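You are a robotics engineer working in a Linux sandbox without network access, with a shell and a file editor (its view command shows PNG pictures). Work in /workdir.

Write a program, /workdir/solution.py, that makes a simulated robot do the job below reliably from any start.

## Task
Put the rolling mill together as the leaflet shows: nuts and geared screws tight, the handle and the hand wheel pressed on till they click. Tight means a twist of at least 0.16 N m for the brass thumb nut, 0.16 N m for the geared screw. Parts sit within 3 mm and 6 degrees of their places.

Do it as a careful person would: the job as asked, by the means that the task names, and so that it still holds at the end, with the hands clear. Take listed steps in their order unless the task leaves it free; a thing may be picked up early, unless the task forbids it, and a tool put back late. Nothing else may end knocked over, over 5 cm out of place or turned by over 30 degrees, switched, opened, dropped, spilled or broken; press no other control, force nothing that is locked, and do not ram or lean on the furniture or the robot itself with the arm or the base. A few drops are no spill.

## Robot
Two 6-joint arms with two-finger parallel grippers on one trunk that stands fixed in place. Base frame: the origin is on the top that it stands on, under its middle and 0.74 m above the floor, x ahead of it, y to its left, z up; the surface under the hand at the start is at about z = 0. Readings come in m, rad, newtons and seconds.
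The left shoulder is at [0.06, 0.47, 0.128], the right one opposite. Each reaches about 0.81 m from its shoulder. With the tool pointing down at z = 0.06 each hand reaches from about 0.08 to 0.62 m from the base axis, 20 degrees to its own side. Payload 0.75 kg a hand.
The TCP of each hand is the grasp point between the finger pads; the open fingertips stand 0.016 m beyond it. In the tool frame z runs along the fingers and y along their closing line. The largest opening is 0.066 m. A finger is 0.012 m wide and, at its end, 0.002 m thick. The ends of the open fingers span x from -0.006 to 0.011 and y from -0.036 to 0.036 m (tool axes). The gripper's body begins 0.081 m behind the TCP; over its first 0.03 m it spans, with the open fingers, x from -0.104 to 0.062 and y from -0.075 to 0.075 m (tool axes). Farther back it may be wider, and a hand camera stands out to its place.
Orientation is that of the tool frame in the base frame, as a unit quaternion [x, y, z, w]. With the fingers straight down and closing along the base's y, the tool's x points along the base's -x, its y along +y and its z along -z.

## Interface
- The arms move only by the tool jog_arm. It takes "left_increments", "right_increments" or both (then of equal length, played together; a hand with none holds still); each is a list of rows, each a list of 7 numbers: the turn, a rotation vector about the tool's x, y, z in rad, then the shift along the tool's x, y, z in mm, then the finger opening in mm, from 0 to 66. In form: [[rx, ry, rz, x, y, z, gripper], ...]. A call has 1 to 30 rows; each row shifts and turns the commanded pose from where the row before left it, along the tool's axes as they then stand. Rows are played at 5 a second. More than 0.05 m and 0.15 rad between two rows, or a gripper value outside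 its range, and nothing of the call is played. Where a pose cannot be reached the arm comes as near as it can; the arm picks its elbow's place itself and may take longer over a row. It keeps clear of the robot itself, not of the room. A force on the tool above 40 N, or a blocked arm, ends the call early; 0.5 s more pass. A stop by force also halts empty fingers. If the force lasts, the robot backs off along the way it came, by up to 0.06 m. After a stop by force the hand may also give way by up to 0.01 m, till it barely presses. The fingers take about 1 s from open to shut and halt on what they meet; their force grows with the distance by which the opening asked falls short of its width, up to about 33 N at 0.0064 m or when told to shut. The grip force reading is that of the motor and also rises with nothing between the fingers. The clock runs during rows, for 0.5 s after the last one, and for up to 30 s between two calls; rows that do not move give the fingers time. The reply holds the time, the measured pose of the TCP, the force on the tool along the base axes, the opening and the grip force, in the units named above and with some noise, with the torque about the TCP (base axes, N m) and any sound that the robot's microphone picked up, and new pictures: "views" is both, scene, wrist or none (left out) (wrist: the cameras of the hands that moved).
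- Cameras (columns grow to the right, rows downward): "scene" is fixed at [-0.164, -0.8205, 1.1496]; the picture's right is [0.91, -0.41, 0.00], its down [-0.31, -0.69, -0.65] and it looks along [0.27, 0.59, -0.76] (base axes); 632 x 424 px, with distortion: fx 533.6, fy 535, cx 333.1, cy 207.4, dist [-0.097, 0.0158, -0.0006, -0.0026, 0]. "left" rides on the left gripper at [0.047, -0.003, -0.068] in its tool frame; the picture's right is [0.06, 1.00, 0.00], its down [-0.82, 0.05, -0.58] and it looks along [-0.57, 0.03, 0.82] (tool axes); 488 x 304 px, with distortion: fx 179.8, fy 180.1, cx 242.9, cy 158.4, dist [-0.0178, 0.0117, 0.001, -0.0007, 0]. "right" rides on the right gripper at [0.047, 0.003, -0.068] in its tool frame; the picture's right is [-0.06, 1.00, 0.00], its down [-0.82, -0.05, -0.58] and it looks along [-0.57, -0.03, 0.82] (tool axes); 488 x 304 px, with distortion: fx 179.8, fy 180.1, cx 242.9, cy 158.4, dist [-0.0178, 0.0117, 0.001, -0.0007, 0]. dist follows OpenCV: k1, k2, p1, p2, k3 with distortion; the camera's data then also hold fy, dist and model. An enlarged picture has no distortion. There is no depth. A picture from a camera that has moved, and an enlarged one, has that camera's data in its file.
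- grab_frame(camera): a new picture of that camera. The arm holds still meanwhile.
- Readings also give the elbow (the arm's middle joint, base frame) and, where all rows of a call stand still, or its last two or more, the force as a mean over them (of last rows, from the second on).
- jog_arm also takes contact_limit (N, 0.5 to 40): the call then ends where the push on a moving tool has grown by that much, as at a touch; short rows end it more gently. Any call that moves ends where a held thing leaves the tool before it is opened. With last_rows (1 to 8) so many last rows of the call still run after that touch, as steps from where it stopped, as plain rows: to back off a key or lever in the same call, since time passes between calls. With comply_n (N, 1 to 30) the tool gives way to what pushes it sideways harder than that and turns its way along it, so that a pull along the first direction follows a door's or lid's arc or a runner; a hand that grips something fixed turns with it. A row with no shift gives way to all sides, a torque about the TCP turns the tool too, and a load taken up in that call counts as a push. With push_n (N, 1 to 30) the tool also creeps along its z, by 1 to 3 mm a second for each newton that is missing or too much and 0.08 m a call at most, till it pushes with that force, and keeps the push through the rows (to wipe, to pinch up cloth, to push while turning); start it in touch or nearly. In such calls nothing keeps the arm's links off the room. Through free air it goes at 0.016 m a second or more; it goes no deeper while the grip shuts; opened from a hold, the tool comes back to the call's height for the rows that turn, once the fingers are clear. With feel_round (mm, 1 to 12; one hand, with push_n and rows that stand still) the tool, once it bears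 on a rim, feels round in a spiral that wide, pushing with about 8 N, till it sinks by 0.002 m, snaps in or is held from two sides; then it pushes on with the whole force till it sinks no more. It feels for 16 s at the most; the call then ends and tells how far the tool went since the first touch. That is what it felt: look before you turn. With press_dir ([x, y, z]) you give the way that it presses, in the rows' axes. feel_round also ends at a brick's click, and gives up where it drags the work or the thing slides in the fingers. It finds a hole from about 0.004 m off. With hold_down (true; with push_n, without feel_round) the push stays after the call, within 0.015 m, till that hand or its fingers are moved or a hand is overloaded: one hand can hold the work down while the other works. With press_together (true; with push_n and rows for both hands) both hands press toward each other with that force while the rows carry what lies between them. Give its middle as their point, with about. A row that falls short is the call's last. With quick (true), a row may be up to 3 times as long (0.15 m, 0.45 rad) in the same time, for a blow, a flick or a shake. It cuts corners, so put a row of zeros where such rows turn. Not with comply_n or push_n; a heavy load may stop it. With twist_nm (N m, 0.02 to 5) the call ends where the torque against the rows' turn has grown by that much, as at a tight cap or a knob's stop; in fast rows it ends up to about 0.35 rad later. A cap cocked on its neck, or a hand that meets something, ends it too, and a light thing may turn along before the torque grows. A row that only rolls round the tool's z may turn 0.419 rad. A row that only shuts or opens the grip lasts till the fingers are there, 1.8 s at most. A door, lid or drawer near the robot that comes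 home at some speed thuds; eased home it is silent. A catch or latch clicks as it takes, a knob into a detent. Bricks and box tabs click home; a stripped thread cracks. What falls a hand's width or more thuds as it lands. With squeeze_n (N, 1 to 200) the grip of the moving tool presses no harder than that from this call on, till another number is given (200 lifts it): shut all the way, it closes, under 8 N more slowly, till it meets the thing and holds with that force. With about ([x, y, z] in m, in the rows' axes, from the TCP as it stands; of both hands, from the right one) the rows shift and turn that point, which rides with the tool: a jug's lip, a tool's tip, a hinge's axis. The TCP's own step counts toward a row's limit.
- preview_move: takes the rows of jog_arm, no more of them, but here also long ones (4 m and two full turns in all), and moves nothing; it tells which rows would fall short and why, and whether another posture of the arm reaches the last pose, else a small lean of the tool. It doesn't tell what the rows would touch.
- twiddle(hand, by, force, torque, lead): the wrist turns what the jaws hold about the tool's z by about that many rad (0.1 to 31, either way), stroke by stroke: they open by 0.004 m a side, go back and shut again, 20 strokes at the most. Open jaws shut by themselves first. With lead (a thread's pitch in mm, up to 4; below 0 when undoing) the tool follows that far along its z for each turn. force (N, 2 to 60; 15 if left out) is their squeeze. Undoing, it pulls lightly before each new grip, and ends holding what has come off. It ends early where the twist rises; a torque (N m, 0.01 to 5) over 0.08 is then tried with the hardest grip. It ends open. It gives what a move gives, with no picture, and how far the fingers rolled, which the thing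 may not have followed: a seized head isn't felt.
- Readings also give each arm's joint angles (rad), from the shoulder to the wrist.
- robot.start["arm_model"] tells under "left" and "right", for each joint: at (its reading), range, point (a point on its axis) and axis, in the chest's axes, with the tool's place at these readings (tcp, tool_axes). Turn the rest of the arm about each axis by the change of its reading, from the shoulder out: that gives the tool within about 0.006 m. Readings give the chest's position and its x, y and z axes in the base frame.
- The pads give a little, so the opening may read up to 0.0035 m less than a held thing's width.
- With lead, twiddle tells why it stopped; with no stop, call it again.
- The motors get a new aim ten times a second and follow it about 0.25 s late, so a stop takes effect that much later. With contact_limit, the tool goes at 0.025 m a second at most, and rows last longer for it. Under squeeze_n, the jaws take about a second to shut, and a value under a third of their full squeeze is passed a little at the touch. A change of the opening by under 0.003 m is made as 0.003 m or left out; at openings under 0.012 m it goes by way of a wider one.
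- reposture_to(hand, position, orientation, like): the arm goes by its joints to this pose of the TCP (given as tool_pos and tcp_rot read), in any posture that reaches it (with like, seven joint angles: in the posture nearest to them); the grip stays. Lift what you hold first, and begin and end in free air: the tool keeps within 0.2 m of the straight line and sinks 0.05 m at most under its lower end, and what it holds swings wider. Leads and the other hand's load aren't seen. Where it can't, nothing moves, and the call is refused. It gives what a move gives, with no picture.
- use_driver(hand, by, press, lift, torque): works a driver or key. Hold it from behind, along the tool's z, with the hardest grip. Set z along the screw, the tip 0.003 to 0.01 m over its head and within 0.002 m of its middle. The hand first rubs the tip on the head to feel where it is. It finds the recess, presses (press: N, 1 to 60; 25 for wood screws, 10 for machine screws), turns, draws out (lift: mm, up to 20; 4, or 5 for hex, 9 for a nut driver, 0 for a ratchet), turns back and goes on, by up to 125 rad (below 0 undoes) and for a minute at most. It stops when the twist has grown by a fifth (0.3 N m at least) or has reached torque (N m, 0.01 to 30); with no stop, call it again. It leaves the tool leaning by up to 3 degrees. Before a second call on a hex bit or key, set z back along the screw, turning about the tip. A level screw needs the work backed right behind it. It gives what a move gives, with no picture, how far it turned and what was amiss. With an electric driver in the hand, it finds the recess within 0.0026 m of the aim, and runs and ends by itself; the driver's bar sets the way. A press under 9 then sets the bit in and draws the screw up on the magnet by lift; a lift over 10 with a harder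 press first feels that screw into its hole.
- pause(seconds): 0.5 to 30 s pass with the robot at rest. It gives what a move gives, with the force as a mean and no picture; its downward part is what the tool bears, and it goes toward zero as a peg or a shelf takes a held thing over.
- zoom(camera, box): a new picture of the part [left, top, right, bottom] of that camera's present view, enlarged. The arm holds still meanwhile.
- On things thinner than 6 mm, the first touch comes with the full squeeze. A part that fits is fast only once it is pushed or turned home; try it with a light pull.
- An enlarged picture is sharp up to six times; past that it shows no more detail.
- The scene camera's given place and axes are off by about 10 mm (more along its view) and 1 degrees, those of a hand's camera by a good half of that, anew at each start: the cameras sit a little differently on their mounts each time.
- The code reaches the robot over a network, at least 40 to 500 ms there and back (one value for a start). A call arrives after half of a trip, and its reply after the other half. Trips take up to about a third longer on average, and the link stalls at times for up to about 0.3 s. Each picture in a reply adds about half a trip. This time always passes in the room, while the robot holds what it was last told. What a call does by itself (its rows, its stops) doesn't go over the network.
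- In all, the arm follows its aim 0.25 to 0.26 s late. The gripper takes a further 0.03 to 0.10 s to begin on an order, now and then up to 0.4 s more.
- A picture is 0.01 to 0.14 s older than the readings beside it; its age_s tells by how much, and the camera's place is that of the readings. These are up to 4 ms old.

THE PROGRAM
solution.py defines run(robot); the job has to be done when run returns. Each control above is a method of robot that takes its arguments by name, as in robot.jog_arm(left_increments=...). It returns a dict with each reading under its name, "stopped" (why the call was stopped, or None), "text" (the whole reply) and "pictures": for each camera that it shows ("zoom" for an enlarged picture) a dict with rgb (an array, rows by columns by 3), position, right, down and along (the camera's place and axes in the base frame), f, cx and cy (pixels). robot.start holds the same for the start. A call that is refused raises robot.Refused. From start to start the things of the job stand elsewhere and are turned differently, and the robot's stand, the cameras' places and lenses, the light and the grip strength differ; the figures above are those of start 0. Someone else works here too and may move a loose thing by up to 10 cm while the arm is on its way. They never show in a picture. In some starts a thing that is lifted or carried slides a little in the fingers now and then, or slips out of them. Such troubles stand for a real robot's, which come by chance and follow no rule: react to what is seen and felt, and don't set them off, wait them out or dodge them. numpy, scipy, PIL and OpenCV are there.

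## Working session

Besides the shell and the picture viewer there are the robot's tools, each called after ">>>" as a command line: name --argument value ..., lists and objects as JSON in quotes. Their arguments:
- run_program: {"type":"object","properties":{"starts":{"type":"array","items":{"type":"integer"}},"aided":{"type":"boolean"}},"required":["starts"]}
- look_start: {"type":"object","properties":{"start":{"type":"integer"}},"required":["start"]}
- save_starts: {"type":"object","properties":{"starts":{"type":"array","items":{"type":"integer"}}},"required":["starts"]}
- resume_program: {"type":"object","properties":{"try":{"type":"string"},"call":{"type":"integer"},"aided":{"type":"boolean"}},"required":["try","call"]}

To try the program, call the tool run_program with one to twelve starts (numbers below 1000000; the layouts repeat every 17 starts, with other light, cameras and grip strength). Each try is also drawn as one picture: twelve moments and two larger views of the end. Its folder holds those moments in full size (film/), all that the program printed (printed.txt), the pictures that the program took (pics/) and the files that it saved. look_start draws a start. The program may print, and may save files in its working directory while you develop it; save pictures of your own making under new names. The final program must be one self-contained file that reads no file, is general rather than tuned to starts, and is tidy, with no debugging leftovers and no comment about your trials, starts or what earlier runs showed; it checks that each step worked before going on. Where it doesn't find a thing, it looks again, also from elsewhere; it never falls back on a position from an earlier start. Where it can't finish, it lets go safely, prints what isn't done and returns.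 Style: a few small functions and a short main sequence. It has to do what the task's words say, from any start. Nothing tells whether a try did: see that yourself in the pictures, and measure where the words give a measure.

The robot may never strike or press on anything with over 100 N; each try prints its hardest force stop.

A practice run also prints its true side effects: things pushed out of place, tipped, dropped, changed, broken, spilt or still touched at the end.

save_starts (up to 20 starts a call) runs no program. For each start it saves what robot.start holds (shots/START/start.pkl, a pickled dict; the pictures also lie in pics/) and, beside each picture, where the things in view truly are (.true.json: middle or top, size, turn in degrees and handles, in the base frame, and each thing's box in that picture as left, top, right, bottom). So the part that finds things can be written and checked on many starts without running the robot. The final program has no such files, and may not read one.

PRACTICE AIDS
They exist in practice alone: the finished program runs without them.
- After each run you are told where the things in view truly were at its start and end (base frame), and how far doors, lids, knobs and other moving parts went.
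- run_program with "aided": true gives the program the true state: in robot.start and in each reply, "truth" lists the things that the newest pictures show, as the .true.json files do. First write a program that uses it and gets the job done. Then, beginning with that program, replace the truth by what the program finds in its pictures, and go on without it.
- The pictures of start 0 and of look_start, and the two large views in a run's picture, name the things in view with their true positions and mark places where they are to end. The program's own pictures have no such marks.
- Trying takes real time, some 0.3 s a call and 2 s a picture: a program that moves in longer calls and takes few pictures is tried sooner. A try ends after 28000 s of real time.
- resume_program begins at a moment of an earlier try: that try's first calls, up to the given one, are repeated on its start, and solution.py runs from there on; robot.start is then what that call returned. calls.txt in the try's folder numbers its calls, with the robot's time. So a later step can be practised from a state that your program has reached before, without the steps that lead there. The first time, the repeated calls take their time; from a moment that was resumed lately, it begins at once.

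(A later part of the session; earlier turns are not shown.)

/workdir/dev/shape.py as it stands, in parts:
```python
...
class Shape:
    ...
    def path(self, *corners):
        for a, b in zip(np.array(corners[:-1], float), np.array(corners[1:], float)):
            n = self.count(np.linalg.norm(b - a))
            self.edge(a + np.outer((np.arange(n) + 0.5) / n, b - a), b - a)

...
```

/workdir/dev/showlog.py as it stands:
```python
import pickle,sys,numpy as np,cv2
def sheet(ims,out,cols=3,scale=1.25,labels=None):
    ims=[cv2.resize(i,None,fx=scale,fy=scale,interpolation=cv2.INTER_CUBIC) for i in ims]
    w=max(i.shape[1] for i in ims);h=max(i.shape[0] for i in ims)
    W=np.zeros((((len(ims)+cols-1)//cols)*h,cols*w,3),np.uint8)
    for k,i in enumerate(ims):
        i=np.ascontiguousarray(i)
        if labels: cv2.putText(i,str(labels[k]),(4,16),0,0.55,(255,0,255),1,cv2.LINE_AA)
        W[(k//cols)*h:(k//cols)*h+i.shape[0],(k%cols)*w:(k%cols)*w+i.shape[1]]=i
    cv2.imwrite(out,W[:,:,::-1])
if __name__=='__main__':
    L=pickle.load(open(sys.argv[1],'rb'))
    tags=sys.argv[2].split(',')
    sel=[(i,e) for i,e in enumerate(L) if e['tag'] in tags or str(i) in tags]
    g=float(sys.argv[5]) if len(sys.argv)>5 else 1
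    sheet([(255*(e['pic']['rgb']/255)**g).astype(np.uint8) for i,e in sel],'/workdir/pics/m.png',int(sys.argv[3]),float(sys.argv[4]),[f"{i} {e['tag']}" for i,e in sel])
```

```bash
cd /workdir; grep -v went runs/010_start3/out.txt; grep -h -E "^frame|offsets|find" runs/010_start{5,6}/out.txt; grep went runs/010_start3/out.txt | cut -c8- | paste - - - | head -14; python3 dev/showlog.py runs/010_start3/log.pkl survey 3 1.0
```

```text
left mount [-2.6 -6.2  3.6] [0.12 0.13 0.54]
right mount [ 1.6 -1.7  0.5] [-0.18 -0.06 -0.29]
find [305.  52.  30.] [(np.float32(0.37), 0.8, -89), (np.float32(0.36), 0.81, -90), (np.float32(0.33), 0.73, 89), (np.float32(0.33), 0.73, 90), (np.float32(0.29), 0.79, -89), (np.float32(0.29), 0.8, -90), (np.float32(0.26), 0.72, 89), (np.float32(0.26), 0.27, -98)]
left frame share 0.8 score 0.39 innov [ 0.2 -0.1  0.1] [-0.   -0.03 -0.01]
left frame share 0.76 score 0.45 innov [-1.5  0.4 -1. ] [0.12 0.07 0.16]
left frame share 0.73 score 0.4 innov [-0.6  0.2 -0.1] [0.07 0.13 0.1 ]
left frame share 0.75 score 0.39 innov [-0.4 -0.6 -0.5] [-0.11 -0.02  0.02]
left frame share 0.75 score 0.44 innov [0.1 0.4 0. ] [ 0.02 -0.02  0.04]
left offsets [-0.04 -0.23  0.27  1.91  0.36  0.17] sd [1.49 0.16 0.23 0.09 0.13 0.25] mount [-2.6 -6.   3.6] [0.22 0.08 0.55]
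right frame share 0.66 score 0.37 innov [ -9.8 -18.3   5. ] [-1.48  1.83 -0.2 ]
right frame share 0.62 score 0.39 innov [ 4.5  1.3 -3.1] [ 0.56 -0.25 -0.13]
right frame share 0.64 score 0.44 innov [ 0.  -0.8 -0.2] [-0.07  0.02  0.05]
right frame share 0.62 score 0.37 innov [-0.6 -1.6 -0.4] [-0.16  0.1   0.11]
right frame share 0.66 score 0.41 innov [ 0.4 -0.1 -0.2] [-0.01 -0.04  0.04]
right offsets [-0.1  -0.32 -0.24  1.46 -0.99 -0.12] sd [0.16 0.23 0.33 0.13 0.19 0.29] mount [ 1.3 -1.5  0.5] [-0.04  0.16 -0.29]
frame [305.92  41.92] -89.70494098109113
find [304.  12.  30.] [(np.float32(0.44), 0.68, -93), (np.float32(0.41), 0.69, -94), (np.float32(0.4), 0.62, 86), (np.float32(0.38), 0.61, 85), (np.float32(0.33), 0.58, -92), (np.float32(0.31), 0.57, 85), (np.float32(0.3), 0.62, -94), (np.float32(0.29), 0.53, 87)]
left offsets [ 0.07  0.04 -0.2  -2.48  2.12 -0.33] sd [1.48 0.15 0.21 0.1  0.14 0.28] mount [ 0.4 -4.3 -0.3] [0.43 0.14 0.42]
right offsets [ 0.33 -0.28 -0.18  1.34 -1.02 -1.49] sd [0.16 0.22 0.32 0.12 0.18 0.29] mount [-4.5 -0.9 -8.1] [-0.65  0.04  0.01]
frame [299.52  34.19] -93.5084576646059
find [290.  60.  30.] [(np.float32(0.45), 0.69, -61), (np.float32(0.41), 0.64, -62), (np.float32(0.38), 0.66, 118), (np.float32(0.37), 0.68, 117), (np.float32(0.34), 0.55, 119), (np.float32(0.34), 0.59, -61), (np.float32(0.33), 0.38, -65), (np.float32(0.3), 0.45, 115)]
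left offsets [ 0.    0.24 -0.03 -1.31 -1.62 -2.79] sd [1.47 0.14 0.21 0.09 0.13 0.25] mount [0.1 0.9 4.2] [-0.17 -0.07  0.2 ]
right offsets [ 0.08 -0.02 -0.09 -1.37  1.23  1.71] sd [0.14 0.21 0.31 0.11 0.18 0.27] mount [-7.6  5.2 -8.2] [-0.35  0.05  0.17]
frame [295.42  36.52] -65.55222762556305
 0 16 [-1.2 -0.4  0.8] [-0.  -0.2 -0.1]	 0 11 [1.3 0.6 1.1] [ 0.4  0.3 -0.2]	 0 7 [ 2.5  1.6 -1.7] [-0.3  0.3 -0.1]
 0 10 [-1.9 -1.7 -0.3] [-0.3 -0.5  0.4]	 0 9 [-0.2  0.4  0.9] [ 0.1 -0.3 -0.2]	 0 11 [-0.1  1.  -3.6] [ 0.4 -0.  -0.3]
 0 12 [-1.2 -1.4  2.7] [-0.3  0.4 -0.3]	 0 12 [ 2.2  1.  -5.3] [-0.2  0.3  0.4]	 0 8 [-1.8 -1.4  8.9] [-0.3  0.1 -0.2]
 0 15 [-1.2 -0.2 -2. ] [-0.  -0.1  0.2]	 0 17 [-0.7 -3.3 -4.7] [-0.6 -0.  -0.1]	 0 27 [ 1.1 -1.   4.9] [-0.2  0.2  0.2]
 0 19 [-0.5 -1.6 -4.3] [-0.   0.1 -0. ]	 0 24 [ 0.4 -1.8  2. ] [-0.   0.3 -0.3]	 0 7 [0.2 1.1 0.3] [-0.2 -0.3  0.6]
 0 10 [-1.7  1.4 -1.2] [ 0.3 -0.2 -0.3]	 0 9 [ 0.9 -0.  -0.1] [ 0.1  0.1 -0.1]	 0 11 [-1.3 -1.5 -0.5] [-0.1  0.1  0.5]
 0 8 [-0.5 -0.7  2.1] [0.5 0.4 0. ]	 0 9 [ 1.8 -0.8 -3.3] [-0.3 -0.3 -0.4]	 0 9 [-2.5  1.4  5.5] [-0.   0.5 -0.1]
 0 17 [-1.5 -0.3 -6.2] [ 0.9 -0.2 -0.2]	 0 10 [ 2.8 -0.8  4.5] [-0.2  0.7  0.4]	 0 8 [ 0.8 -0.5 -4.1] [ 0.2 -0.2 -0. ]
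 0 12 [-1.4  1.3 -0.6] [ 0.2 -0.1 -0.2]	 0 20 [-1.8  1.   1.1] [ 0.2  0.3 -0. ]	 0 6 [-0.2  0.9 -1.4] [ 0.3 -0.6 -0.1]
 0 13 [-0.5  0.1  1.3] [0.3 0.3 0.1]	 0 13 [ 2.4 -0.1 -0.8] [-0.1  0.2 -0. ]	 0 8 [0.4 1.7 1.3] [-0.1 -0.2  0.1]
 0 13 [ 0.6 -1.4 -0.7] [-0.2 -0.2  0.1]	 0 15 [ 1.5  1.2 -1.1] [ 0.4  0.1 -0.2]	 0 13 [-1.3 -1.7  2.1] [ 0.  -0.  -0.2]
 0 13 [ 2.3 -0.1  0.1] [-0.2  0.2  0.1]		
```

View /workdir/pics/m.png

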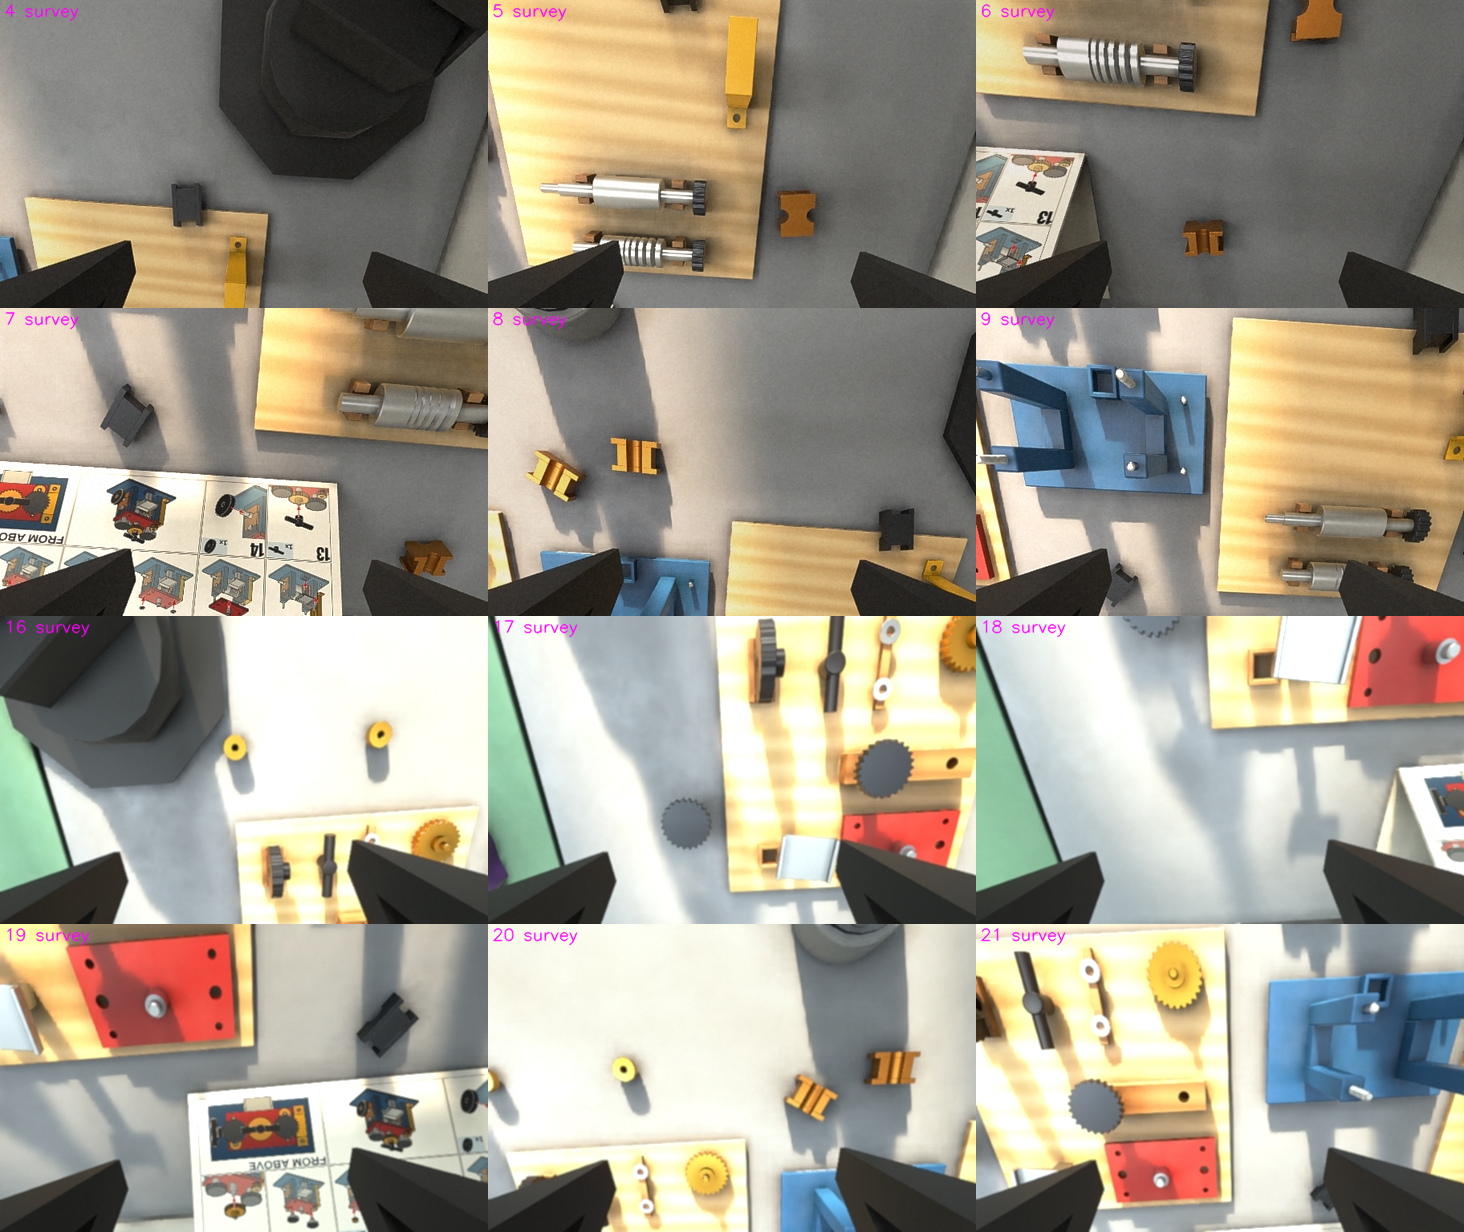

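>>> run_program --starts '[0,1,2,4,7,8,9,10,11,12,13,14]'

```text
start 0: the program ran to its end; ended at 146 s after 71 calls; force stops 0; side effects: none; picture: runs/011_start0/film.png
truly, at the start (base frame, m): mill frame middle [0.279, 0.048, 0.073], turned -95.0 degrees; short bronze bearing middle [0.15, 0.169, 0.011], turned 75.0 degrees; tall bronze bearing middle [0.424, -0.039, 0.018], turned -80.0 degrees; black pressure block middle [0.142, 0.228, 0.009], turned -108.0 degrees; short bronze bearing middle [0.188, 0.521, 0.011], turned 25.0 degrees; tall bronze bearing middle [0.406, 0.106, 0.018], turned 41.0 degrees; black pressure block middle [0.522, 0.302, 0.009], turned 99.0 degrees; plain roller middle [0.383, 0.304, 0.032], turned -180.0 degrees; grooved roller middle [0.445, 0.317, 0.032], turned -180.0 degrees; gear guard middle [0.276, 0.413, 0.058], turned -90.0 degrees; feed table middle [0.374, -0.431, 0.033], turned -95.0 degrees; red bridge middle [0.432, -0.157, 0.03], turned -90.0 degrees; mill washer middle [0.281, -0.197, 0.018], turned -90.0 degrees; mill washer middle [0.239, -0.197, 0.018], turned -90.0 degrees; brass gear middle [0.142, -0.237, 0.015], turned 160.0 degrees; brass thumb nut middle [0.276, -0.239, 0.016], turned -83.0 degrees
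truly, at the end (base frame, m): mill frame middle [0.279, 0.048, 0.073], turned -95.0 degrees; short bronze bearing middle [0.15, 0.169, 0.011], turned 75.0 degrees; tall bronze bearing middle [0.424, -0.039, 0.018], turned -80.0 degrees; black pressure block middle [0.142, 0.228, 0.009], turned -108.0 degrees; short bronze bearing middle [0.188, 0.521, 0.011], turned 25.0 degrees; tall bronze bearing middle [0.406, 0.106, 0.018], turned 41.0 degrees; black pressure block middle [0.522, 0.302, 0.009], turned 99.0 degrees; plain roller middle [0.383, 0.304, 0.032], turned -180.0 degrees; grooved roller middle [0.445, 0.317, 0.032], turned -180.0 degrees; gear guard middle [0.276, 0.413, 0.058], turned -90.0 degrees; feed table middle [0.374, -0.431, 0.033], turned -95.0 degrees; red bridge middle [0.432, -0.157, 0.03], turned -90.0 degrees; mill washer middle [0.281, -0.197, 0.018], turned -90.0 degrees; mill washer middle [0.239, -0.197, 0.018], turned -90.0 degrees; brass gear middle [0.142, -0.237, 0.015], turned 160.0 degrees; brass thumb nut middle [0.276, -0.239, 0.016], turned -83.0 degrees

start 1: the program ran to its end; ended at 110 s after 69 calls; force stops 0; side effects: none; picture: runs/011_start1/film.png
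truly, at the start (base frame, m): mill frame middle [0.303, 0.03, 0.073], turned -89.0 degrees; short bronze bearing middle [0.403, 0.079, 0.011], turned -36.0 degrees; tall bronze bearing middle [0.441, 0.156, 0.018], turned -98.0 degrees; black pressure block middle [0.323, 0.254, 0.018], turned 6.0 degrees; short bronze bearing middle [0.122, 0.152, 0.011], turned -12.0 degrees; tall bronze bearing middle [0.277, 0.284, 0.027], turned -13.0 degrees; black pressure block middle [0.135, 0.049, 0.009], turned 132.0 degrees; plain roller middle [0.379, 0.308, 0.032], turned 177.0 degrees; grooved roller middle [0.441, 0.319, 0.032], turned 177.0 degrees; gear guard middle [0.277, 0.423, 0.058], turned -93.0 degrees; feed table middle [0.503, -0.417, 0.033], turned 72.0 degrees; red bridge middle [0.429, -0.175, 0.03], turned -90.0 degrees; mill washer middle [0.278, -0.215, 0.018], turned -90.0 degrees; mill washer middle [0.236, -0.215, 0.018], turned -90.0 degrees; brass gear middle [0.281, -0.411, 0.015], turned -88.0 degrees; brass thumb nut middle [0.191, -0.014, 0.007], turned 31.0 degrees
truly, at the end (base frame, m): mill frame middle [0.303, 0.03, 0.073], turned -89.0 degrees; short bronze bearing middle [0.403, 0.079, 0.011], turned -36.0 degrees; tall bronze bearing middle [0.441, 0.156, 0.018], turned -98.0 degrees; black pressure block middle [0.323, 0.254, 0.018], turned 6.0 degrees; short bronze bearing middle [0.122, 0.152, 0.011], turned -12.0 degrees; tall bronze bearing middle [0.277, 0.284, 0.027], turned -13.0 degrees; black pressure block middle [0.135, 0.049, 0.009], turned 132.0 degrees; plain roller middle [0.379, 0.308, 0.032], turned 177.0 degrees; grooved roller middle [0.441, 0.319, 0.032], turned 177.0 degrees; gear guard middle [0.277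, 0.423, 0.058], turned -93.0 degrees; feed table middle [0.503, -0.417, 0.033], turned 72.0 degrees; red bridge middle [0.429, -0.175, 0.03], turned -90.0 degrees; mill washer middle [0.278, -0.215, 0.018], turned -90.0 degrees; mill washer middle [0.236, -0.215, 0.018], turned -90.0 degrees; brass gear middle [0.281, -0.411, 0.015], turned -88.0 degrees; brass thumb nut middle [0.191, -0.014, 0.007], turned 31.0 degrees

start 2: the program ran to its end; ended at 135 s after 71 calls; force stops 0; side effects: none; picture: runs/011_start2/film.png
truly, at the start (base frame, m): mill frame middle [0.291, 0.032, 0.073], turned -89.0 degrees; short bronze bearing middle [0.151, 0.048, 0.011], turned -105.0 degrees; tall bronze bearing middle [0.16, 0.169, 0.018], turned -37.0 degrees; black pressure block middle [0.376, 0.521, 0.009], turned -8.0 degrees; short bronze bearing middle [0.533, 0.325, 0.011], turned -140.0 degrees; tall bronze bearing middle [0.403, -0.01, 0.018], turned 78.0 degrees; black pressure block middle [0.419, 0.116, 0.009], turned -140.0 degrees; plain roller middle [0.386, 0.318, 0.032], turned -178.0 degrees; grooved roller middle [0.448, 0.333, 0.032], turned -178.0 degrees; gear guard middle [0.277, 0.424, 0.058], turned -88.0 degrees; feed table middle [0.555, -0.349, 0.033], turned 37.0 degrees; red bridge middle [0.42, -0.165, 0.03], turned -88.0 degrees; mill washer middle [0.27, -0.21, 0.018], turned -88.0 degrees; mill washer middle [0.228, -0.211, 0.018], turned -88.0 degrees; brass thumb nut middle [0.444, 0.05, 0.007], turned -102.0 degrees; geared screw middle [0.185, -0.017, 0.026], turned 179.0 degrees
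truly, at the end (base frame, m): mill frame middle [0.291, 0.032, 0.073], turned -89.0 degrees; short bronze bearing middle [0.151, 0.048, 0.011], turned -105.0 degrees; tall bronze bearing middle [0.16, 0.169, 0.018], turned -37.0 degrees; black pressure block middle [0.376, 0.521, 0.009], turned -8.0 degrees; short bronze bearing middle [0.533, 0.325, 0.011], turned -140.0 degrees; tall bronze bearing middle [0.403, -0.01, 0.018], turned 78.0 degrees; black pressure block middle [0.419, 0.116, 0.009], turned -140.0 degrees; plain roller middle [0.386, 0.318, 0.032], turned -178.0 degrees; grooved roller middle [0.448, 0.333, 0.032], turned -178.0 degrees; gear guard middle [0.277, 0.424, 0.058], turned -88.0 degrees; feed table middle [0.555, -0.349, 0.033], turned 37.0 degrees; red bridge middle [0.42, -0.165, 0.03], turned -88.0 degrees; mill washer middle [0.27, -0.21, 0.018], turned -88.0 degrees; mill washer middle [0.228, -0.211, 0.018], turned -88.0 degrees; brass gear middle [0.191, -0.406, 0.015], turned -95.0 degrees; brass thumb nut middle [0.444, 0.05, 0.007], turned -102.0 degrees

start 4: the program ran to its end; ended at 127 s after 69 calls; force stops 0; side effects: none; picture: runs/011_start4/film.png
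truly, at the start (base frame, m): mill frame middle [0.318, -0.011, 0.073], turned -87.0 degrees; short bronze bearing middle [0.189, 0.006, 0.011], turned 175.0 degrees; tall bronze bearing middle [0.523, 0.285, 0.018], turned -22.0 degrees; black pressure block middle [0.461, 0.074, 0.009], turned -126.0 degrees; short bronze bearing middle [0.438, -0.02, 0.011], turned -103.0 degrees; tall bronze bearing middle [0.106, 0.028, 0.018], turned 87.0 degrees; black pressure block middle [0.202, 0.48, 0.009], turned 161.0 degrees; plain roller middle [0.383, 0.254, 0.032], turned -180.0 degrees; grooved roller middle [0.445, 0.267, 0.032], turned -180.0 degrees; gear guard middle [0.276, 0.363, 0.058], turned -90.0 degrees; feed table middle [0.577, -0.306, 0.033], turned 28.0 degrees; red bridge middle [0.429, -0.225, 0.03], turned -90.0 degrees; brass gear middle [0.119, -0.233, 0.015], turned 7.0 degrees; brass thumb nut middle [0.426, -0.099, 0.007], turned 145.0 degrees; geared screw middle [0.246, -0.458, 0.026], turned 105.0 degrees; brass thumb nut middle [0.406, -0.499, 0.007], turned -135.0 degrees
truly, at the end (base frame, m): mill frame middle [0.318, -0.011, 0.073], turned -87.0 degrees; short bronze bearing middle [0.189, 0.006, 0.011], turned 175.0 degrees; tall bronze bearing middle [0.523, 0.285, 0.018], turned -22.0 degrees; black pressure block middle [0.461, 0.074, 0.009], turned -126.0 degrees; short bronze bearing middle [0.438, -0.02, 0.011], turned -103.0 degrees; tall bronze bearing middle [0.106, 0.028, 0.018], turned 87.0 degrees; black pressure block middle [0.202, 0.48, 0.009], turned 161.0 degrees; plain roller middle [0.383, 0.254, 0.032], turned -180.0 degrees; grooved roller middle [0.445, 0.267, 0.032], turned -180.0 degrees; gear guard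 middle [0.276, 0.363, 0.058], turned -90.0 degrees; feed table middle [0.577, -0.306, 0.033], turned 28.0 degrees; red bridge middle [0.429, -0.225, 0.03], turned -90.0 degrees; mill washer middle [0.278, -0.265, 0.018], turned -90.0 degrees; mill washer middle [0.236, -0.265, 0.018], turned -90.0 degrees; brass gear middle [0.119, -0.233, 0.015], turned 7.0 degrees; brass thumb nut middle [0.426, -0.099, 0.007], turned 145.0 degrees

start 7: the program ran to its end; ended at 127 s after 71 calls; force stops 0; side effects: none; picture: runs/011_start7/film.png
truly, at the start (base frame, m): mill frame middle [0.304, 0.04, 0.073], turned -90.0 degrees; short bronze bearing middle [0.519, 0.322, 0.011], turned 150.0 degrees; tall bronze bearing middle [0.168, -0.023, 0.018], turned 37.0 degrees; black pressure block middle [0.221, 0.317, 0.018], turned -5.0 degrees; short bronze bearing middle [0.109, 0.132, 0.011], turned -130.0 degrees; tall bronze bearing middle [0.452, 0.104, 0.018], turned 3.0 degrees; black pressure block middle [0.283, 0.532, 0.009], turned -10.0 degrees; plain roller middle [0.381, 0.29, 0.032], turned 180.0 degrees; grooved roller middle [0.443, 0.303, 0.032], turned 180.0 degrees; gear guard middle [0.274, 0.4, 0.058], turned -90.0 degrees; feed table middle [0.412, -0.44, 0.033], turned -172.0 degrees; red bridge middle [0.429, -0.175, 0.03], turned -90.0 degrees; mill washer middle [0.278, -0.215, 0.018], turned -90.0 degrees; mill washer middle [0.236, -0.215, 0.018], turned -90.0 degrees; brass gear middle [0.253, -0.403, 0.015], turned 86.0 degrees; brass thumb nut middle [0.093, -0.225, 0.007], turned -140.0 degrees
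truly, at the end (base frame, m): mill frame middle [0.304, 0.04, 0.073], turned -90.0 degrees; short bronze bearing middle [0.519, 0.322, 0.011], turned 150.0 degrees; tall bronze bearing middle [0.168, -0.023, 0.018], turned 37.0 degrees; black pressure block middle [0.221, 0.317, 0.018], turned -5.0 degrees; short bronze bearing middle [0.109, 0.132, 0.011], turned -130.0 degrees; tall bronze bearing middle [0.452, 0.104, 0.018], turned 3.0 degrees; black pressure block middle [0.283, 0.532, 0.009], turned -10.0 degrees; plain roller middle [0.381, 0.29, 0.032], turned 180.0 degrees; grooved roller middle [0.443, 0.303, 0.032], turned 180.0 degrees; gear guard middle [0.274, 0.4, 0.058], turned -90.0 degrees; feed table middle [0.412, -0.44, 0.033], turned -172.0 degrees; red bridge middle [0.429, -0.175, 0.03], turned -90.0 degrees; mill washer middle [0.278, -0.215, 0.018], turned -90.0 degrees; mill washer middle [0.236, -0.215, 0.018], turned -90.0 degrees; brass gear middle [0.253, -0.403, 0.015], turned 86.0 degrees; brass thumb nut middle [0.093, -0.225, 0.007], turned -140.0 degrees

start 8: the program ran to its end; ended at 117 s after 71 calls; force stops 0; side effects: none; picture: runs/011_start8/film.png
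truly, at the start (base frame, m): mill frame middle [0.3, 0.004, 0.073], turned -88.0 degrees; short bronze bearing middle [0.27, 0.144, 0.02], turned -57.0 degrees; tall bronze bearing middle [0.461, 0.127, 0.027], turned 91.0 degrees; black pressure block middle [0.129, 0.173, 0.009], turned 84.0 degrees; short bronze bearing middle [0.167, 0.344, 0.011], turned -170.0 degrees; tall bronze bearing middle [0.521, 0.304, 0.018], turned 62.0 degrees; black pressure block middle [0.273, 0.272, 0.018], turned 16.0 degrees; plain roller middle [0.383, 0.254, 0.032], turned -180.0 degrees; grooved roller middle [0.445, 0.267, 0.032], turned -180.0 degrees; gear guard middle [0.276, 0.363, 0.058], turned -90.0 degrees; feed table middle [0.122, -0.334, 0.033], turned -141.0 degrees; red bridge middle [0.542, -0.309, 0.021], turned 113.0 degrees; mill washer middle [0.278, -0.265, 0.018], turned -90.0 degrees; mill washer middle [0.236, -0.265, 0.018], turned -90.0 degrees; brass gear middle [0.45, -0.122, 0.02], turned -125.0 degrees; brass thumb nut middle [0.396, -0.362, 0.016], turned -112.0 degrees
truly, at the end (base frame, m): mill frame middle [0.3, 0.004, 0.073], turned -88.0 degrees; short bronze bearing middle [0.27, 0.144, 0.02], turned -57.0 degrees; tall bronze bearing middle [0.461, 0.127, 0.027], turned 91.0 degrees; black pressure block middle [0.129, 0.173, 0.009], turned 84.0 degrees; short bronze bearing middle [0.167, 0.344, 0.011], turned -170.0 degrees; tall bronze bearing middle [0.521, 0.304, 0.018], turned 62.0 degrees; black pressure block middle [0.273, 0.272, 0.018], turned 16.0 degrees; plain roller middle [0.383, 0.254, 0.032], turned -180.0 degrees; grooved roller middle [0.445, 0.267, 0.032], turned -180.0 degrees; gear guard middle [0.276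, 0.363, 0.058], turned -90.0 degrees; feed table middle [0.122, -0.334, 0.033], turned -141.0 degrees; red bridge middle [0.542, -0.309, 0.021], turned 113.0 degrees; mill washer middle [0.278, -0.265, 0.018], turned -90.0 degrees; mill washer middle [0.236, -0.265, 0.018], turned -90.0 degrees; brass gear middle [0.45, -0.122, 0.02], turned -125.0 degrees; brass thumb nut middle [0.396, -0.362, 0.016], turned -112.0 degrees

start 9: the program ran to its end; ended at 139 s after 71 calls; force stops 0; side effects: none; picture: runs/011_start9/film.png
truly, at the start (base frame, m): mill frame middle [0.311, 0.046, 0.073], turned -90.0 degrees; short bronze bearing middle [0.193, -0.018, 0.011], turned 145.0 degrees; tall bronze bearing middle [0.425, 0.429, 0.027], turned 73.0 degrees; black pressure block middle [0.412, 0.075, 0.009], turned 130.0 degrees; short bronze bearing middle [0.205, 0.125, 0.011], turned 173.0 degrees; tall bronze bearing middle [0.422, 0.0, 0.018], turned 84.0 degrees; black pressure block middle [0.277, 0.529, 0.009], turned -3.0 degrees; plain roller middle [0.383, 0.304, 0.032], turned -180.0 degrees; grooved roller middle [0.445, 0.317, 0.032], turned -180.0 degrees; gear guard middle [0.276, 0.413, 0.058], turned -90.0 degrees; feed table middle [0.575, -0.252, 0.033], turned -31.0 degrees; red bridge middle [0.429, -0.175, 0.03], turned -90.0 degrees; mill washer middle [0.278, -0.215, 0.018], turned -90.0 degrees; mill washer middle [0.236, -0.215, 0.018], turned -90.0 degrees; brass gear middle [0.521, -0.325, 0.015], turned 177.0 degrees; brass thumb nut middle [0.412, -0.054, 0.007], turned -43.0 degrees
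truly, at the end (base frame, m): mill frame middle [0.311, 0.046, 0.073], turned -90.0 degrees; short bronze bearing middle [0.193, -0.018, 0.011], turned 145.0 degrees; tall bronze bearing middle [0.425, 0.429, 0.027], turned 73.0 degrees; black pressure block middle [0.412, 0.075, 0.009], turned 130.0 degrees; short bronze bearing middle [0.205, 0.125, 0.011], turned 173.0 degrees; tall bronze bearing middle [0.422, 0.0, 0.018], turned 84.0 degrees; black pressure block middle [0.277, 0.529, 0.009], turned -3.0 degrees; plain roller middle [0.383, 0.304, 0.032], turned -180.0 degrees; grooved roller middle [0.445, 0.317, 0.032], turned -180.0 degrees; gear guard middle [0.276, 0.413, 0.058], turned -90.0 degrees; feed table middle [0.575, -0.252, 0.033], turned -31.0 degrees; red bridge middle [0.429, -0.175, 0.03], turned -90.0 degrees; mill washer middle [0.278, -0.215, 0.018], turned -90.0 degrees; mill washer middle [0.236, -0.215, 0.018], turned -90.0 degrees; brass gear middle [0.521, -0.325, 0.015], turned 177.0 degrees; brass thumb nut middle [0.412, -0.054, 0.007], turned -43.0 degrees

start 10: the program ran to its end; ended at 130 s after 69 calls; force stops 0; side effects: none; picture: runs/011_start10/film.png
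truly, at the start (base frame, m): mill frame middle [0.327, 0.057, 0.073], turned -89.0 degrees; short bronze bearing middle [0.433, 0.178, 0.02], turned 152.0 degrees; tall bronze bearing middle [0.141, 0.198, 0.018], turned -101.0 degrees; black pressure block middle [0.213, 0.208, 0.018], turned -65.0 degrees; short bronze bearing middle [0.189, 0.499, 0.011], turned -159.0 degrees; tall bronze bearing middle [0.313, 0.263, 0.027], turned 153.0 degrees; black pressure block middle [0.341, 0.518, 0.009], turned 123.0 degrees; plain roller middle [0.383, 0.303, 0.032], turned 180.0 degrees; grooved roller middle [0.445, 0.316, 0.032], turned -180.0 degrees; gear guard middle [0.276, 0.413, 0.058], turned -90.0 degrees; feed table middle [0.517, -0.399, 0.033], turned 129.0 degrees; red bridge middle [0.429, -0.175, 0.03], turned -90.0 degrees; mill washer middle [0.278, -0.215, 0.018], turned -90.0 degrees; brass gear middle [0.342, -0.453, 0.015], turned -109.0 degrees; brass thumb nut middle [0.415, -0.043, 0.007], turned 127.0 degrees; geared screw middle [0.519, -0.239, 0.026], turned -6.0 degrees
truly, at the end (base frame, m): mill frame middle [0.327, 0.057, 0.073], turned -89.0 degrees; short bronze bearing middle [0.433, 0.178, 0.02], turned 152.0 degrees; tall bronze bearing middle [0.141, 0.198, 0.018], turned -101.0 degrees; black pressure block middle [0.213, 0.208, 0.018], turned -65.0 degrees; short bronze bearing middle [0.189, 0.499, 0.011], turned -159.0 degrees; tall bronze bearing middle [0.313, 0.263, 0.027], turned 153.0 degrees; black pressure block middle [0.341, 0.518, 0.009], turned 123.0 degrees; plain roller middle [0.383, 0.303, 0.032], turned 180.0 degrees; grooved roller middle [0.445, 0.316, 0.032], turned -180.0 degrees; gear guard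 middle [0.276, 0.413, 0.058], turned -90.0 degrees; feed table middle [0.517, -0.399, 0.033], turned 129.0 degrees; red bridge middle [0.429, -0.175, 0.03], turned -90.0 degrees; mill washer middle [0.278, -0.215, 0.018], turned -90.0 degrees; mill washer middle [0.236, -0.215, 0.018], turned -90.0 degrees; brass gear middle [0.342, -0.453, 0.015], turned -109.0 degrees; brass thumb nut middle [0.415, -0.043, 0.007], turned 127.0 degrees

start 11: the program ran to its end; ended at 135 s after 69 calls; force stops 0; side effects: none; picture: runs/011_start11/film.png
truly, at the start (base frame, m): mill frame middle [0.293, 0.056, 0.073], turned -91.0 degrees; short bronze bearing middle [0.301, 0.272, 0.02], turned 96.0 degrees; tall bronze bearing middle [0.184, 0.398, 0.023], turned 67.0 degrees; black pressure block middle [0.248, 0.347, 0.018], turned -178.0 degrees; short bronze bearing middle [0.191, 0.205, 0.016], turned -146.0 degrees; tall bronze bearing middle [0.588, 0.294, 0.018], turned 100.0 degrees; black pressure block middle [0.397, 0.479, 0.014], turned 37.0 degrees; plain roller middle [0.378, 0.316, 0.032], turned -178.0 degrees; grooved roller middle [0.439, 0.331, 0.032], turned -178.0 degrees; gear guard middle [0.268, 0.423, 0.058], turned -88.0 degrees; feed table middle [0.457, -0.245, 0.042], turned 18.0 degrees; red bridge middle [0.435, 0.043, 0.021], turned -120.0 degrees; mill washer middle [0.278, -0.215, 0.018], turned -90.0 degrees; mill washer middle [0.236, -0.215, 0.018], turned -90.0 degrees; brass gear middle [0.369, -0.296, 0.024], turned -73.0 degrees; brass thumb nut middle [0.172, 0.017, 0.007], turned 130.0 degrees
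truly, at the end (base frame, m): mill frame middle [0.293, 0.056, 0.073], turned -91.0 degrees; short bronze bearing middle [0.301, 0.272, 0.02], turned 96.0 degrees; tall bronze bearing middle [0.184, 0.398, 0.023], turned 67.0 degrees; black pressure block middle [0.248, 0.347, 0.018], turned -178.0 degrees; short bronze bearing middle [0.191, 0.205, 0.016], turned -146.0 degrees; tall bronze bearing middle [0.588, 0.294, 0.018], turned 100.0 degrees; black pressure block middle [0.397, 0.479, 0.014], turned 37.0 degrees; plain roller middle [0.378, 0.316, 0.032], turned -178.0 degrees; grooved roller middle [0.439, 0.331, 0.032], turned -178.0 degrees; gear guard middle [0.268, 0.423, 0.058], turned -88.0 degrees; feed table middle [0.457, -0.245, 0.042], turned 18.0 degrees; red bridge middle [0.435, 0.043, 0.021], turned -120.0 degrees; mill washer middle [0.278, -0.215, 0.018], turned -90.0 degrees; mill washer middle [0.236, -0.215, 0.018], turned -90.0 degrees; brass gear middle [0.369, -0.296, 0.024], turned -73.0 degrees; brass thumb nut middle [0.172, 0.017, 0.007], turned 130.0 degrees

start 12: the program ran to its end; ended at 131 s after 71 calls; force stops 0; side effects: none; picture: runs/011_start12/film.png
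truly, at the start (base frame, m): mill frame middle [0.299, 0.044, 0.073], turned -88.0 degrees; short bronze bearing middle [0.16, 0.033, 0.011], turned -144.0 degrees; tall bronze bearing middle [0.468, 0.159, 0.023], turned 1.0 degrees; black pressure block middle [0.296, 0.231, 0.018], turned -112.0 degrees; short bronze bearing middle [0.243, 0.504, 0.011], turned -21.0 degrees; tall bronze bearing middle [0.13, 0.297, 0.018], turned -23.0 degrees; black pressure block middle [0.105, 0.164, 0.009], turned -118.0 degrees; plain roller middle [0.388, 0.305, 0.032], turned 180.0 degrees; grooved roller middle [0.45, 0.318, 0.032], turned 180.0 degrees; gear guard middle [0.281, 0.414, 0.058], turned -90.0 degrees; feed table middle [0.414, -0.161, 0.042], turned -1.0 degrees; red bridge middle [0.57, -0.269, 0.021], turned -136.0 degrees; mill washer middle [0.278, -0.215, 0.018], turned -90.0 degrees; mill washer middle [0.236, -0.215, 0.018], turned -90.0 degrees; brass gear middle [0.092, -0.124, 0.015], turned 154.0 degrees; brass thumb nut middle [0.396, -0.286, 0.016], turned 26.0 degrees
truly, at the end (base frame, m): mill frame middle [0.299, 0.044, 0.073], turned -88.0 degrees; short bronze bearing middle [0.16, 0.033, 0.011], turned -144.0 degrees; tall bronze bearing middle [0.468, 0.159, 0.023], turned 1.0 degrees; black pressure block middle [0.296, 0.231, 0.018], turned -112.0 degrees; short bronze bearing middle [0.243, 0.504, 0.011], turned -21.0 degrees; tall bronze bearing middle [0.13, 0.297, 0.018], turned -23.0 degrees; black pressure block middle [0.105, 0.164, 0.009], turned -118.0 degrees; plain roller middle [0.388, 0.305, 0.032], turned 180.0 degrees; grooved roller middle [0.45, 0.318, 0.032], turned 180.0 degrees; gear guard middle [0.281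, 0.414, 0.058], turned -90.0 degrees; feed table middle [0.414, -0.161, 0.042], turned -1.0 degrees; red bridge middle [0.57, -0.269, 0.021], turned -136.0 degrees; mill washer middle [0.278, -0.215, 0.018], turned -90.0 degrees; mill washer middle [0.236, -0.215, 0.018], turned -90.0 degrees; brass gear middle [0.092, -0.124, 0.015], turned 154.0 degrees; brass thumb nut middle [0.396, -0.286, 0.016], turned 26.0 degrees

start 13: the program ran to its end; ended at 147 s after 71 calls; force stops 0; side effects: none; picture: runs/011_start13/film.png
truly, at the start (base frame, m): mill frame middle [0.307, 0.036, 0.073], turned -96.0 degrees; short bronze bearing middle [0.461, -0.035, 0.011], turned 162.0 degrees; tall bronze bearing middle [0.303, 0.241, 0.027], turned -21.0 degrees; black pressure block middle [0.454, 0.059, 0.009], turned 124.0 degrees; short bronze bearing middle [0.368, 0.543, 0.011], turned 111.0 degrees; tall bronze bearing middle [0.385, 0.45, 0.027], turned 16.0 degrees; black pressure block middle [0.195, 0.091, 0.009], turned 147.0 degrees; plain roller middle [0.389, 0.313, 0.032], turned 178.0 degrees; grooved roller middle [0.451, 0.324, 0.032], turned 178.0 degrees; gear guard middle [0.286, 0.426, 0.058], turned -92.0 degrees; red bridge middle [0.458, -0.199, 0.03], turned 86.0 degrees; mill washer middle [0.278, -0.215, 0.018], turned -90.0 degrees; mill washer middle [0.236, -0.215, 0.018], turned -90.0 degrees; brass gear middle [0.26, -0.396, 0.015], turned 15.0 degrees; brass thumb nut middle [0.113, 0.08, 0.007], turned -104.0 degrees; geared screw middle [0.343, -0.376, 0.026], turned -176.0 degrees
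truly, at the end (base frame, m): mill frame middle [0.307, 0.036, 0.073], turned -96.0 degrees; short bronze bearing middle [0.461, -0.035, 0.011], turned 162.0 degrees; tall bronze bearing middle [0.303, 0.241, 0.027], turned -21.0 degrees; black pressure block middle [0.454, 0.059, 0.009], turned 124.0 degrees; short bronze bearing middle [0.368, 0.543, 0.011], turned 111.0 degrees; tall bronze bearing middle [0.385, 0.45, 0.027], turned 16.0 degrees; black pressure block middle [0.195, 0.091, 0.009], turned 147.0 degrees; plain roller middle [0.389, 0.313, 0.032], turned 178.0 degrees; grooved roller middle [0.451, 0.324, 0.032], turned 178.0 degrees; gear guard middle [0.286, 0.426, 0.058], turned -92.0 degrees; feed table middle [0.543, -0.322, 0.033], turned 132.0 degrees; red bridge middle [0.458, -0.199, 0.03], turned 86.0 degrees; mill washer middle [0.278, -0.215, 0.018], turned -90.0 degrees; mill washer middle [0.236, -0.215, 0.018], turned -90.0 degrees; brass gear middle [0.26, -0.396, 0.015], turned 15.0 degrees; brass thumb nut middle [0.113, 0.08, 0.007], turned -104.0 degrees

start 14: the program ran to its end; ended at 123 s after 71 calls; force stops 0; side effects: none; picture: runs/011_start14/film.png
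truly, at the start (base frame, m): mill frame middle [0.304, 0.04, 0.073], turned -90.0 degrees; short bronze bearing middle [0.097, 0.267, 0.011], turned 103.0 degrees; tall bronze bearing middle [0.438, 0.424, 0.027], turned 66.0 degrees; black pressure block middle [0.472, 0.19, 0.018], turned 11.0 degrees; short bronze bearing middle [0.416, 0.054, 0.011], turned 75.0 degrees; tall bronze bearing middle [0.154, 0.192, 0.018], turned 127.0 degrees; black pressure block middle [0.191, 0.112, 0.009], turned -60.0 degrees; plain roller middle [0.399, 0.303, 0.032], turned 178.0 degrees; grooved roller middle [0.461, 0.315, 0.032], turned 178.0 degrees; gear guard middle [0.295, 0.416, 0.058], turned -92.0 degrees; feed table middle [0.567, -0.25, 0.033], turned -95.0 degrees; red bridge middle [0.429, -0.175, 0.03], turned -90.0 degrees; mill washer middle [0.278, -0.215, 0.018], turned -90.0 degrees; mill washer middle [0.236, -0.215, 0.018], turned -90.0 degrees; brass gear middle [0.141, -0.201, 0.015], turned 96.0 degrees; brass thumb nut middle [0.181, 0.006, 0.007], turned 53.0 degrees
truly, at the end (base frame, m): mill frame middle [0.304, 0.04, 0.073], turned -90.0 degrees; short bronze bearing middle [0.097, 0.267, 0.011], turned 103.0 degrees; tall bronze bearing middle [0.438, 0.424, 0.027], turned 66.0 degrees; black pressure block middle [0.472, 0.19, 0.018], turned 11.0 degrees; short bronze bearing middle [0.416, 0.054, 0.011], turned 75.0 degrees; tall bronze bearing middle [0.154, 0.192, 0.018], turned 127.0 degrees; black pressure block middle [0.191, 0.112, 0.009], turned -60.0 degrees; plain roller middle [0.399, 0.303, 0.032], turned 178.0 degrees; grooved roller middle [0.461, 0.315, 0.032], turned 178.0 degrees; gear guard middle [0.295, 0.416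, 0.058], turned -92.0 degrees; feed table middle [0.567, -0.25, 0.033], turned -95.0 degrees; red bridge middle [0.429, -0.175, 0.03], turned -90.0 degrees; mill washer middle [0.278, -0.215, 0.018], turned -90.0 degrees; mill washer middle [0.236, -0.215, 0.018], turned -90.0 degrees; brass gear middle [0.141, -0.201, 0.015], turned 96.0 degrees; brass thumb nut middle [0.181, 0.006, 0.007], turned 53.0 degrees
```

```bash
cd /workdir
for d in runs/011_start*; do echo $d $(grep -E "^frame" $d/out.txt) $(grep share $d/out.txt | awk '{printf "%s ",$4}'); done
python3 - <<'E'
import pickle,sys; sys.path.insert(0,'dev')
from showlog import *
ims=[];lab=[]
for n in (0,11,12):
    L=pickle.load(open(f'runs/011_start{n}/log.pkl','rb'))
    b=[e for e in L if e['tag']=='board' and e['side']==-1]
    ims+=[e['pic']['rgb'] for e in b[:4]]; lab+=[n]*len(b[:4])
sheet(ims,'pics/m.png',4,0.95,lab)
E
```

```text
runs/011_start0 frame [278.63 49.07] -94.4768983659431 0.77 0.84 0.78 0.84 0.81 0.74 0.72 0.78 0.73 0.76
runs/011_start1 frame [299.33 29.77] -89.68139321794627 0.72 0.76 0.7 0.73 0.64 0.79 0.79 0.83 0.84 0.78
runs/011_start10 frame [322.29 60.2 ] -88.69816133402512 0.81 0.87 0.79 0.84 0.83 0.63 0.74 0.59 0.62 0.66
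runs/011_start11 frame [297.43 54.97] -91.52882365363523 0.75 0.74 0.69 0.71 0.77 0.69 0.63 0.62 0.7 0.69
runs/011_start12 frame [290.86 44.01] -87.8299749699508 0.69 0.75 0.71 0.7 0.74 0.64 0.67 0.68 0.67 0.69
runs/011_start13 frame [309.89 36.43] -95.13467001559229 0.75 0.82 0.78 0.82 0.77 0.76 0.73 0.81 0.78 0.82
runs/011_start14 frame [299.06 40.04] -89.9901478076068 0.77 0.79 0.74 0.77 0.79 0.72 0.71 0.76 0.76 0.71
runs/011_start2 frame [293.08 33.35] -89.77748825712594 0.75 0.79 0.76 0.78 0.71 0.8 0.84 0.8 0.78 0.79
runs/011_start4 frame [316.99 -12.76] -86.4515102939045 0.67 0.81 0.78 0.75 0.77 0.71 0.69 0.74 0.72 0.66
runs/011_start7 frame [304.72 39.09] -90.0804453078629 0.74 0.8 0.75 0.77 0.78 0.76 0.79 0.83 0.83 0.75
runs/011_start8 frame [300.76 4.1 ] -88.33375779537343 0.77 0.82 0.75 0.77 0.77 0.86 0.82 0.79 0.81 0.81
runs/011_start9 frame [313.82 46.76] -90.34896975674938 0.79 0.83 0.77 0.79 0.83 0.86 0.81 0.87 0.82 0.89
```

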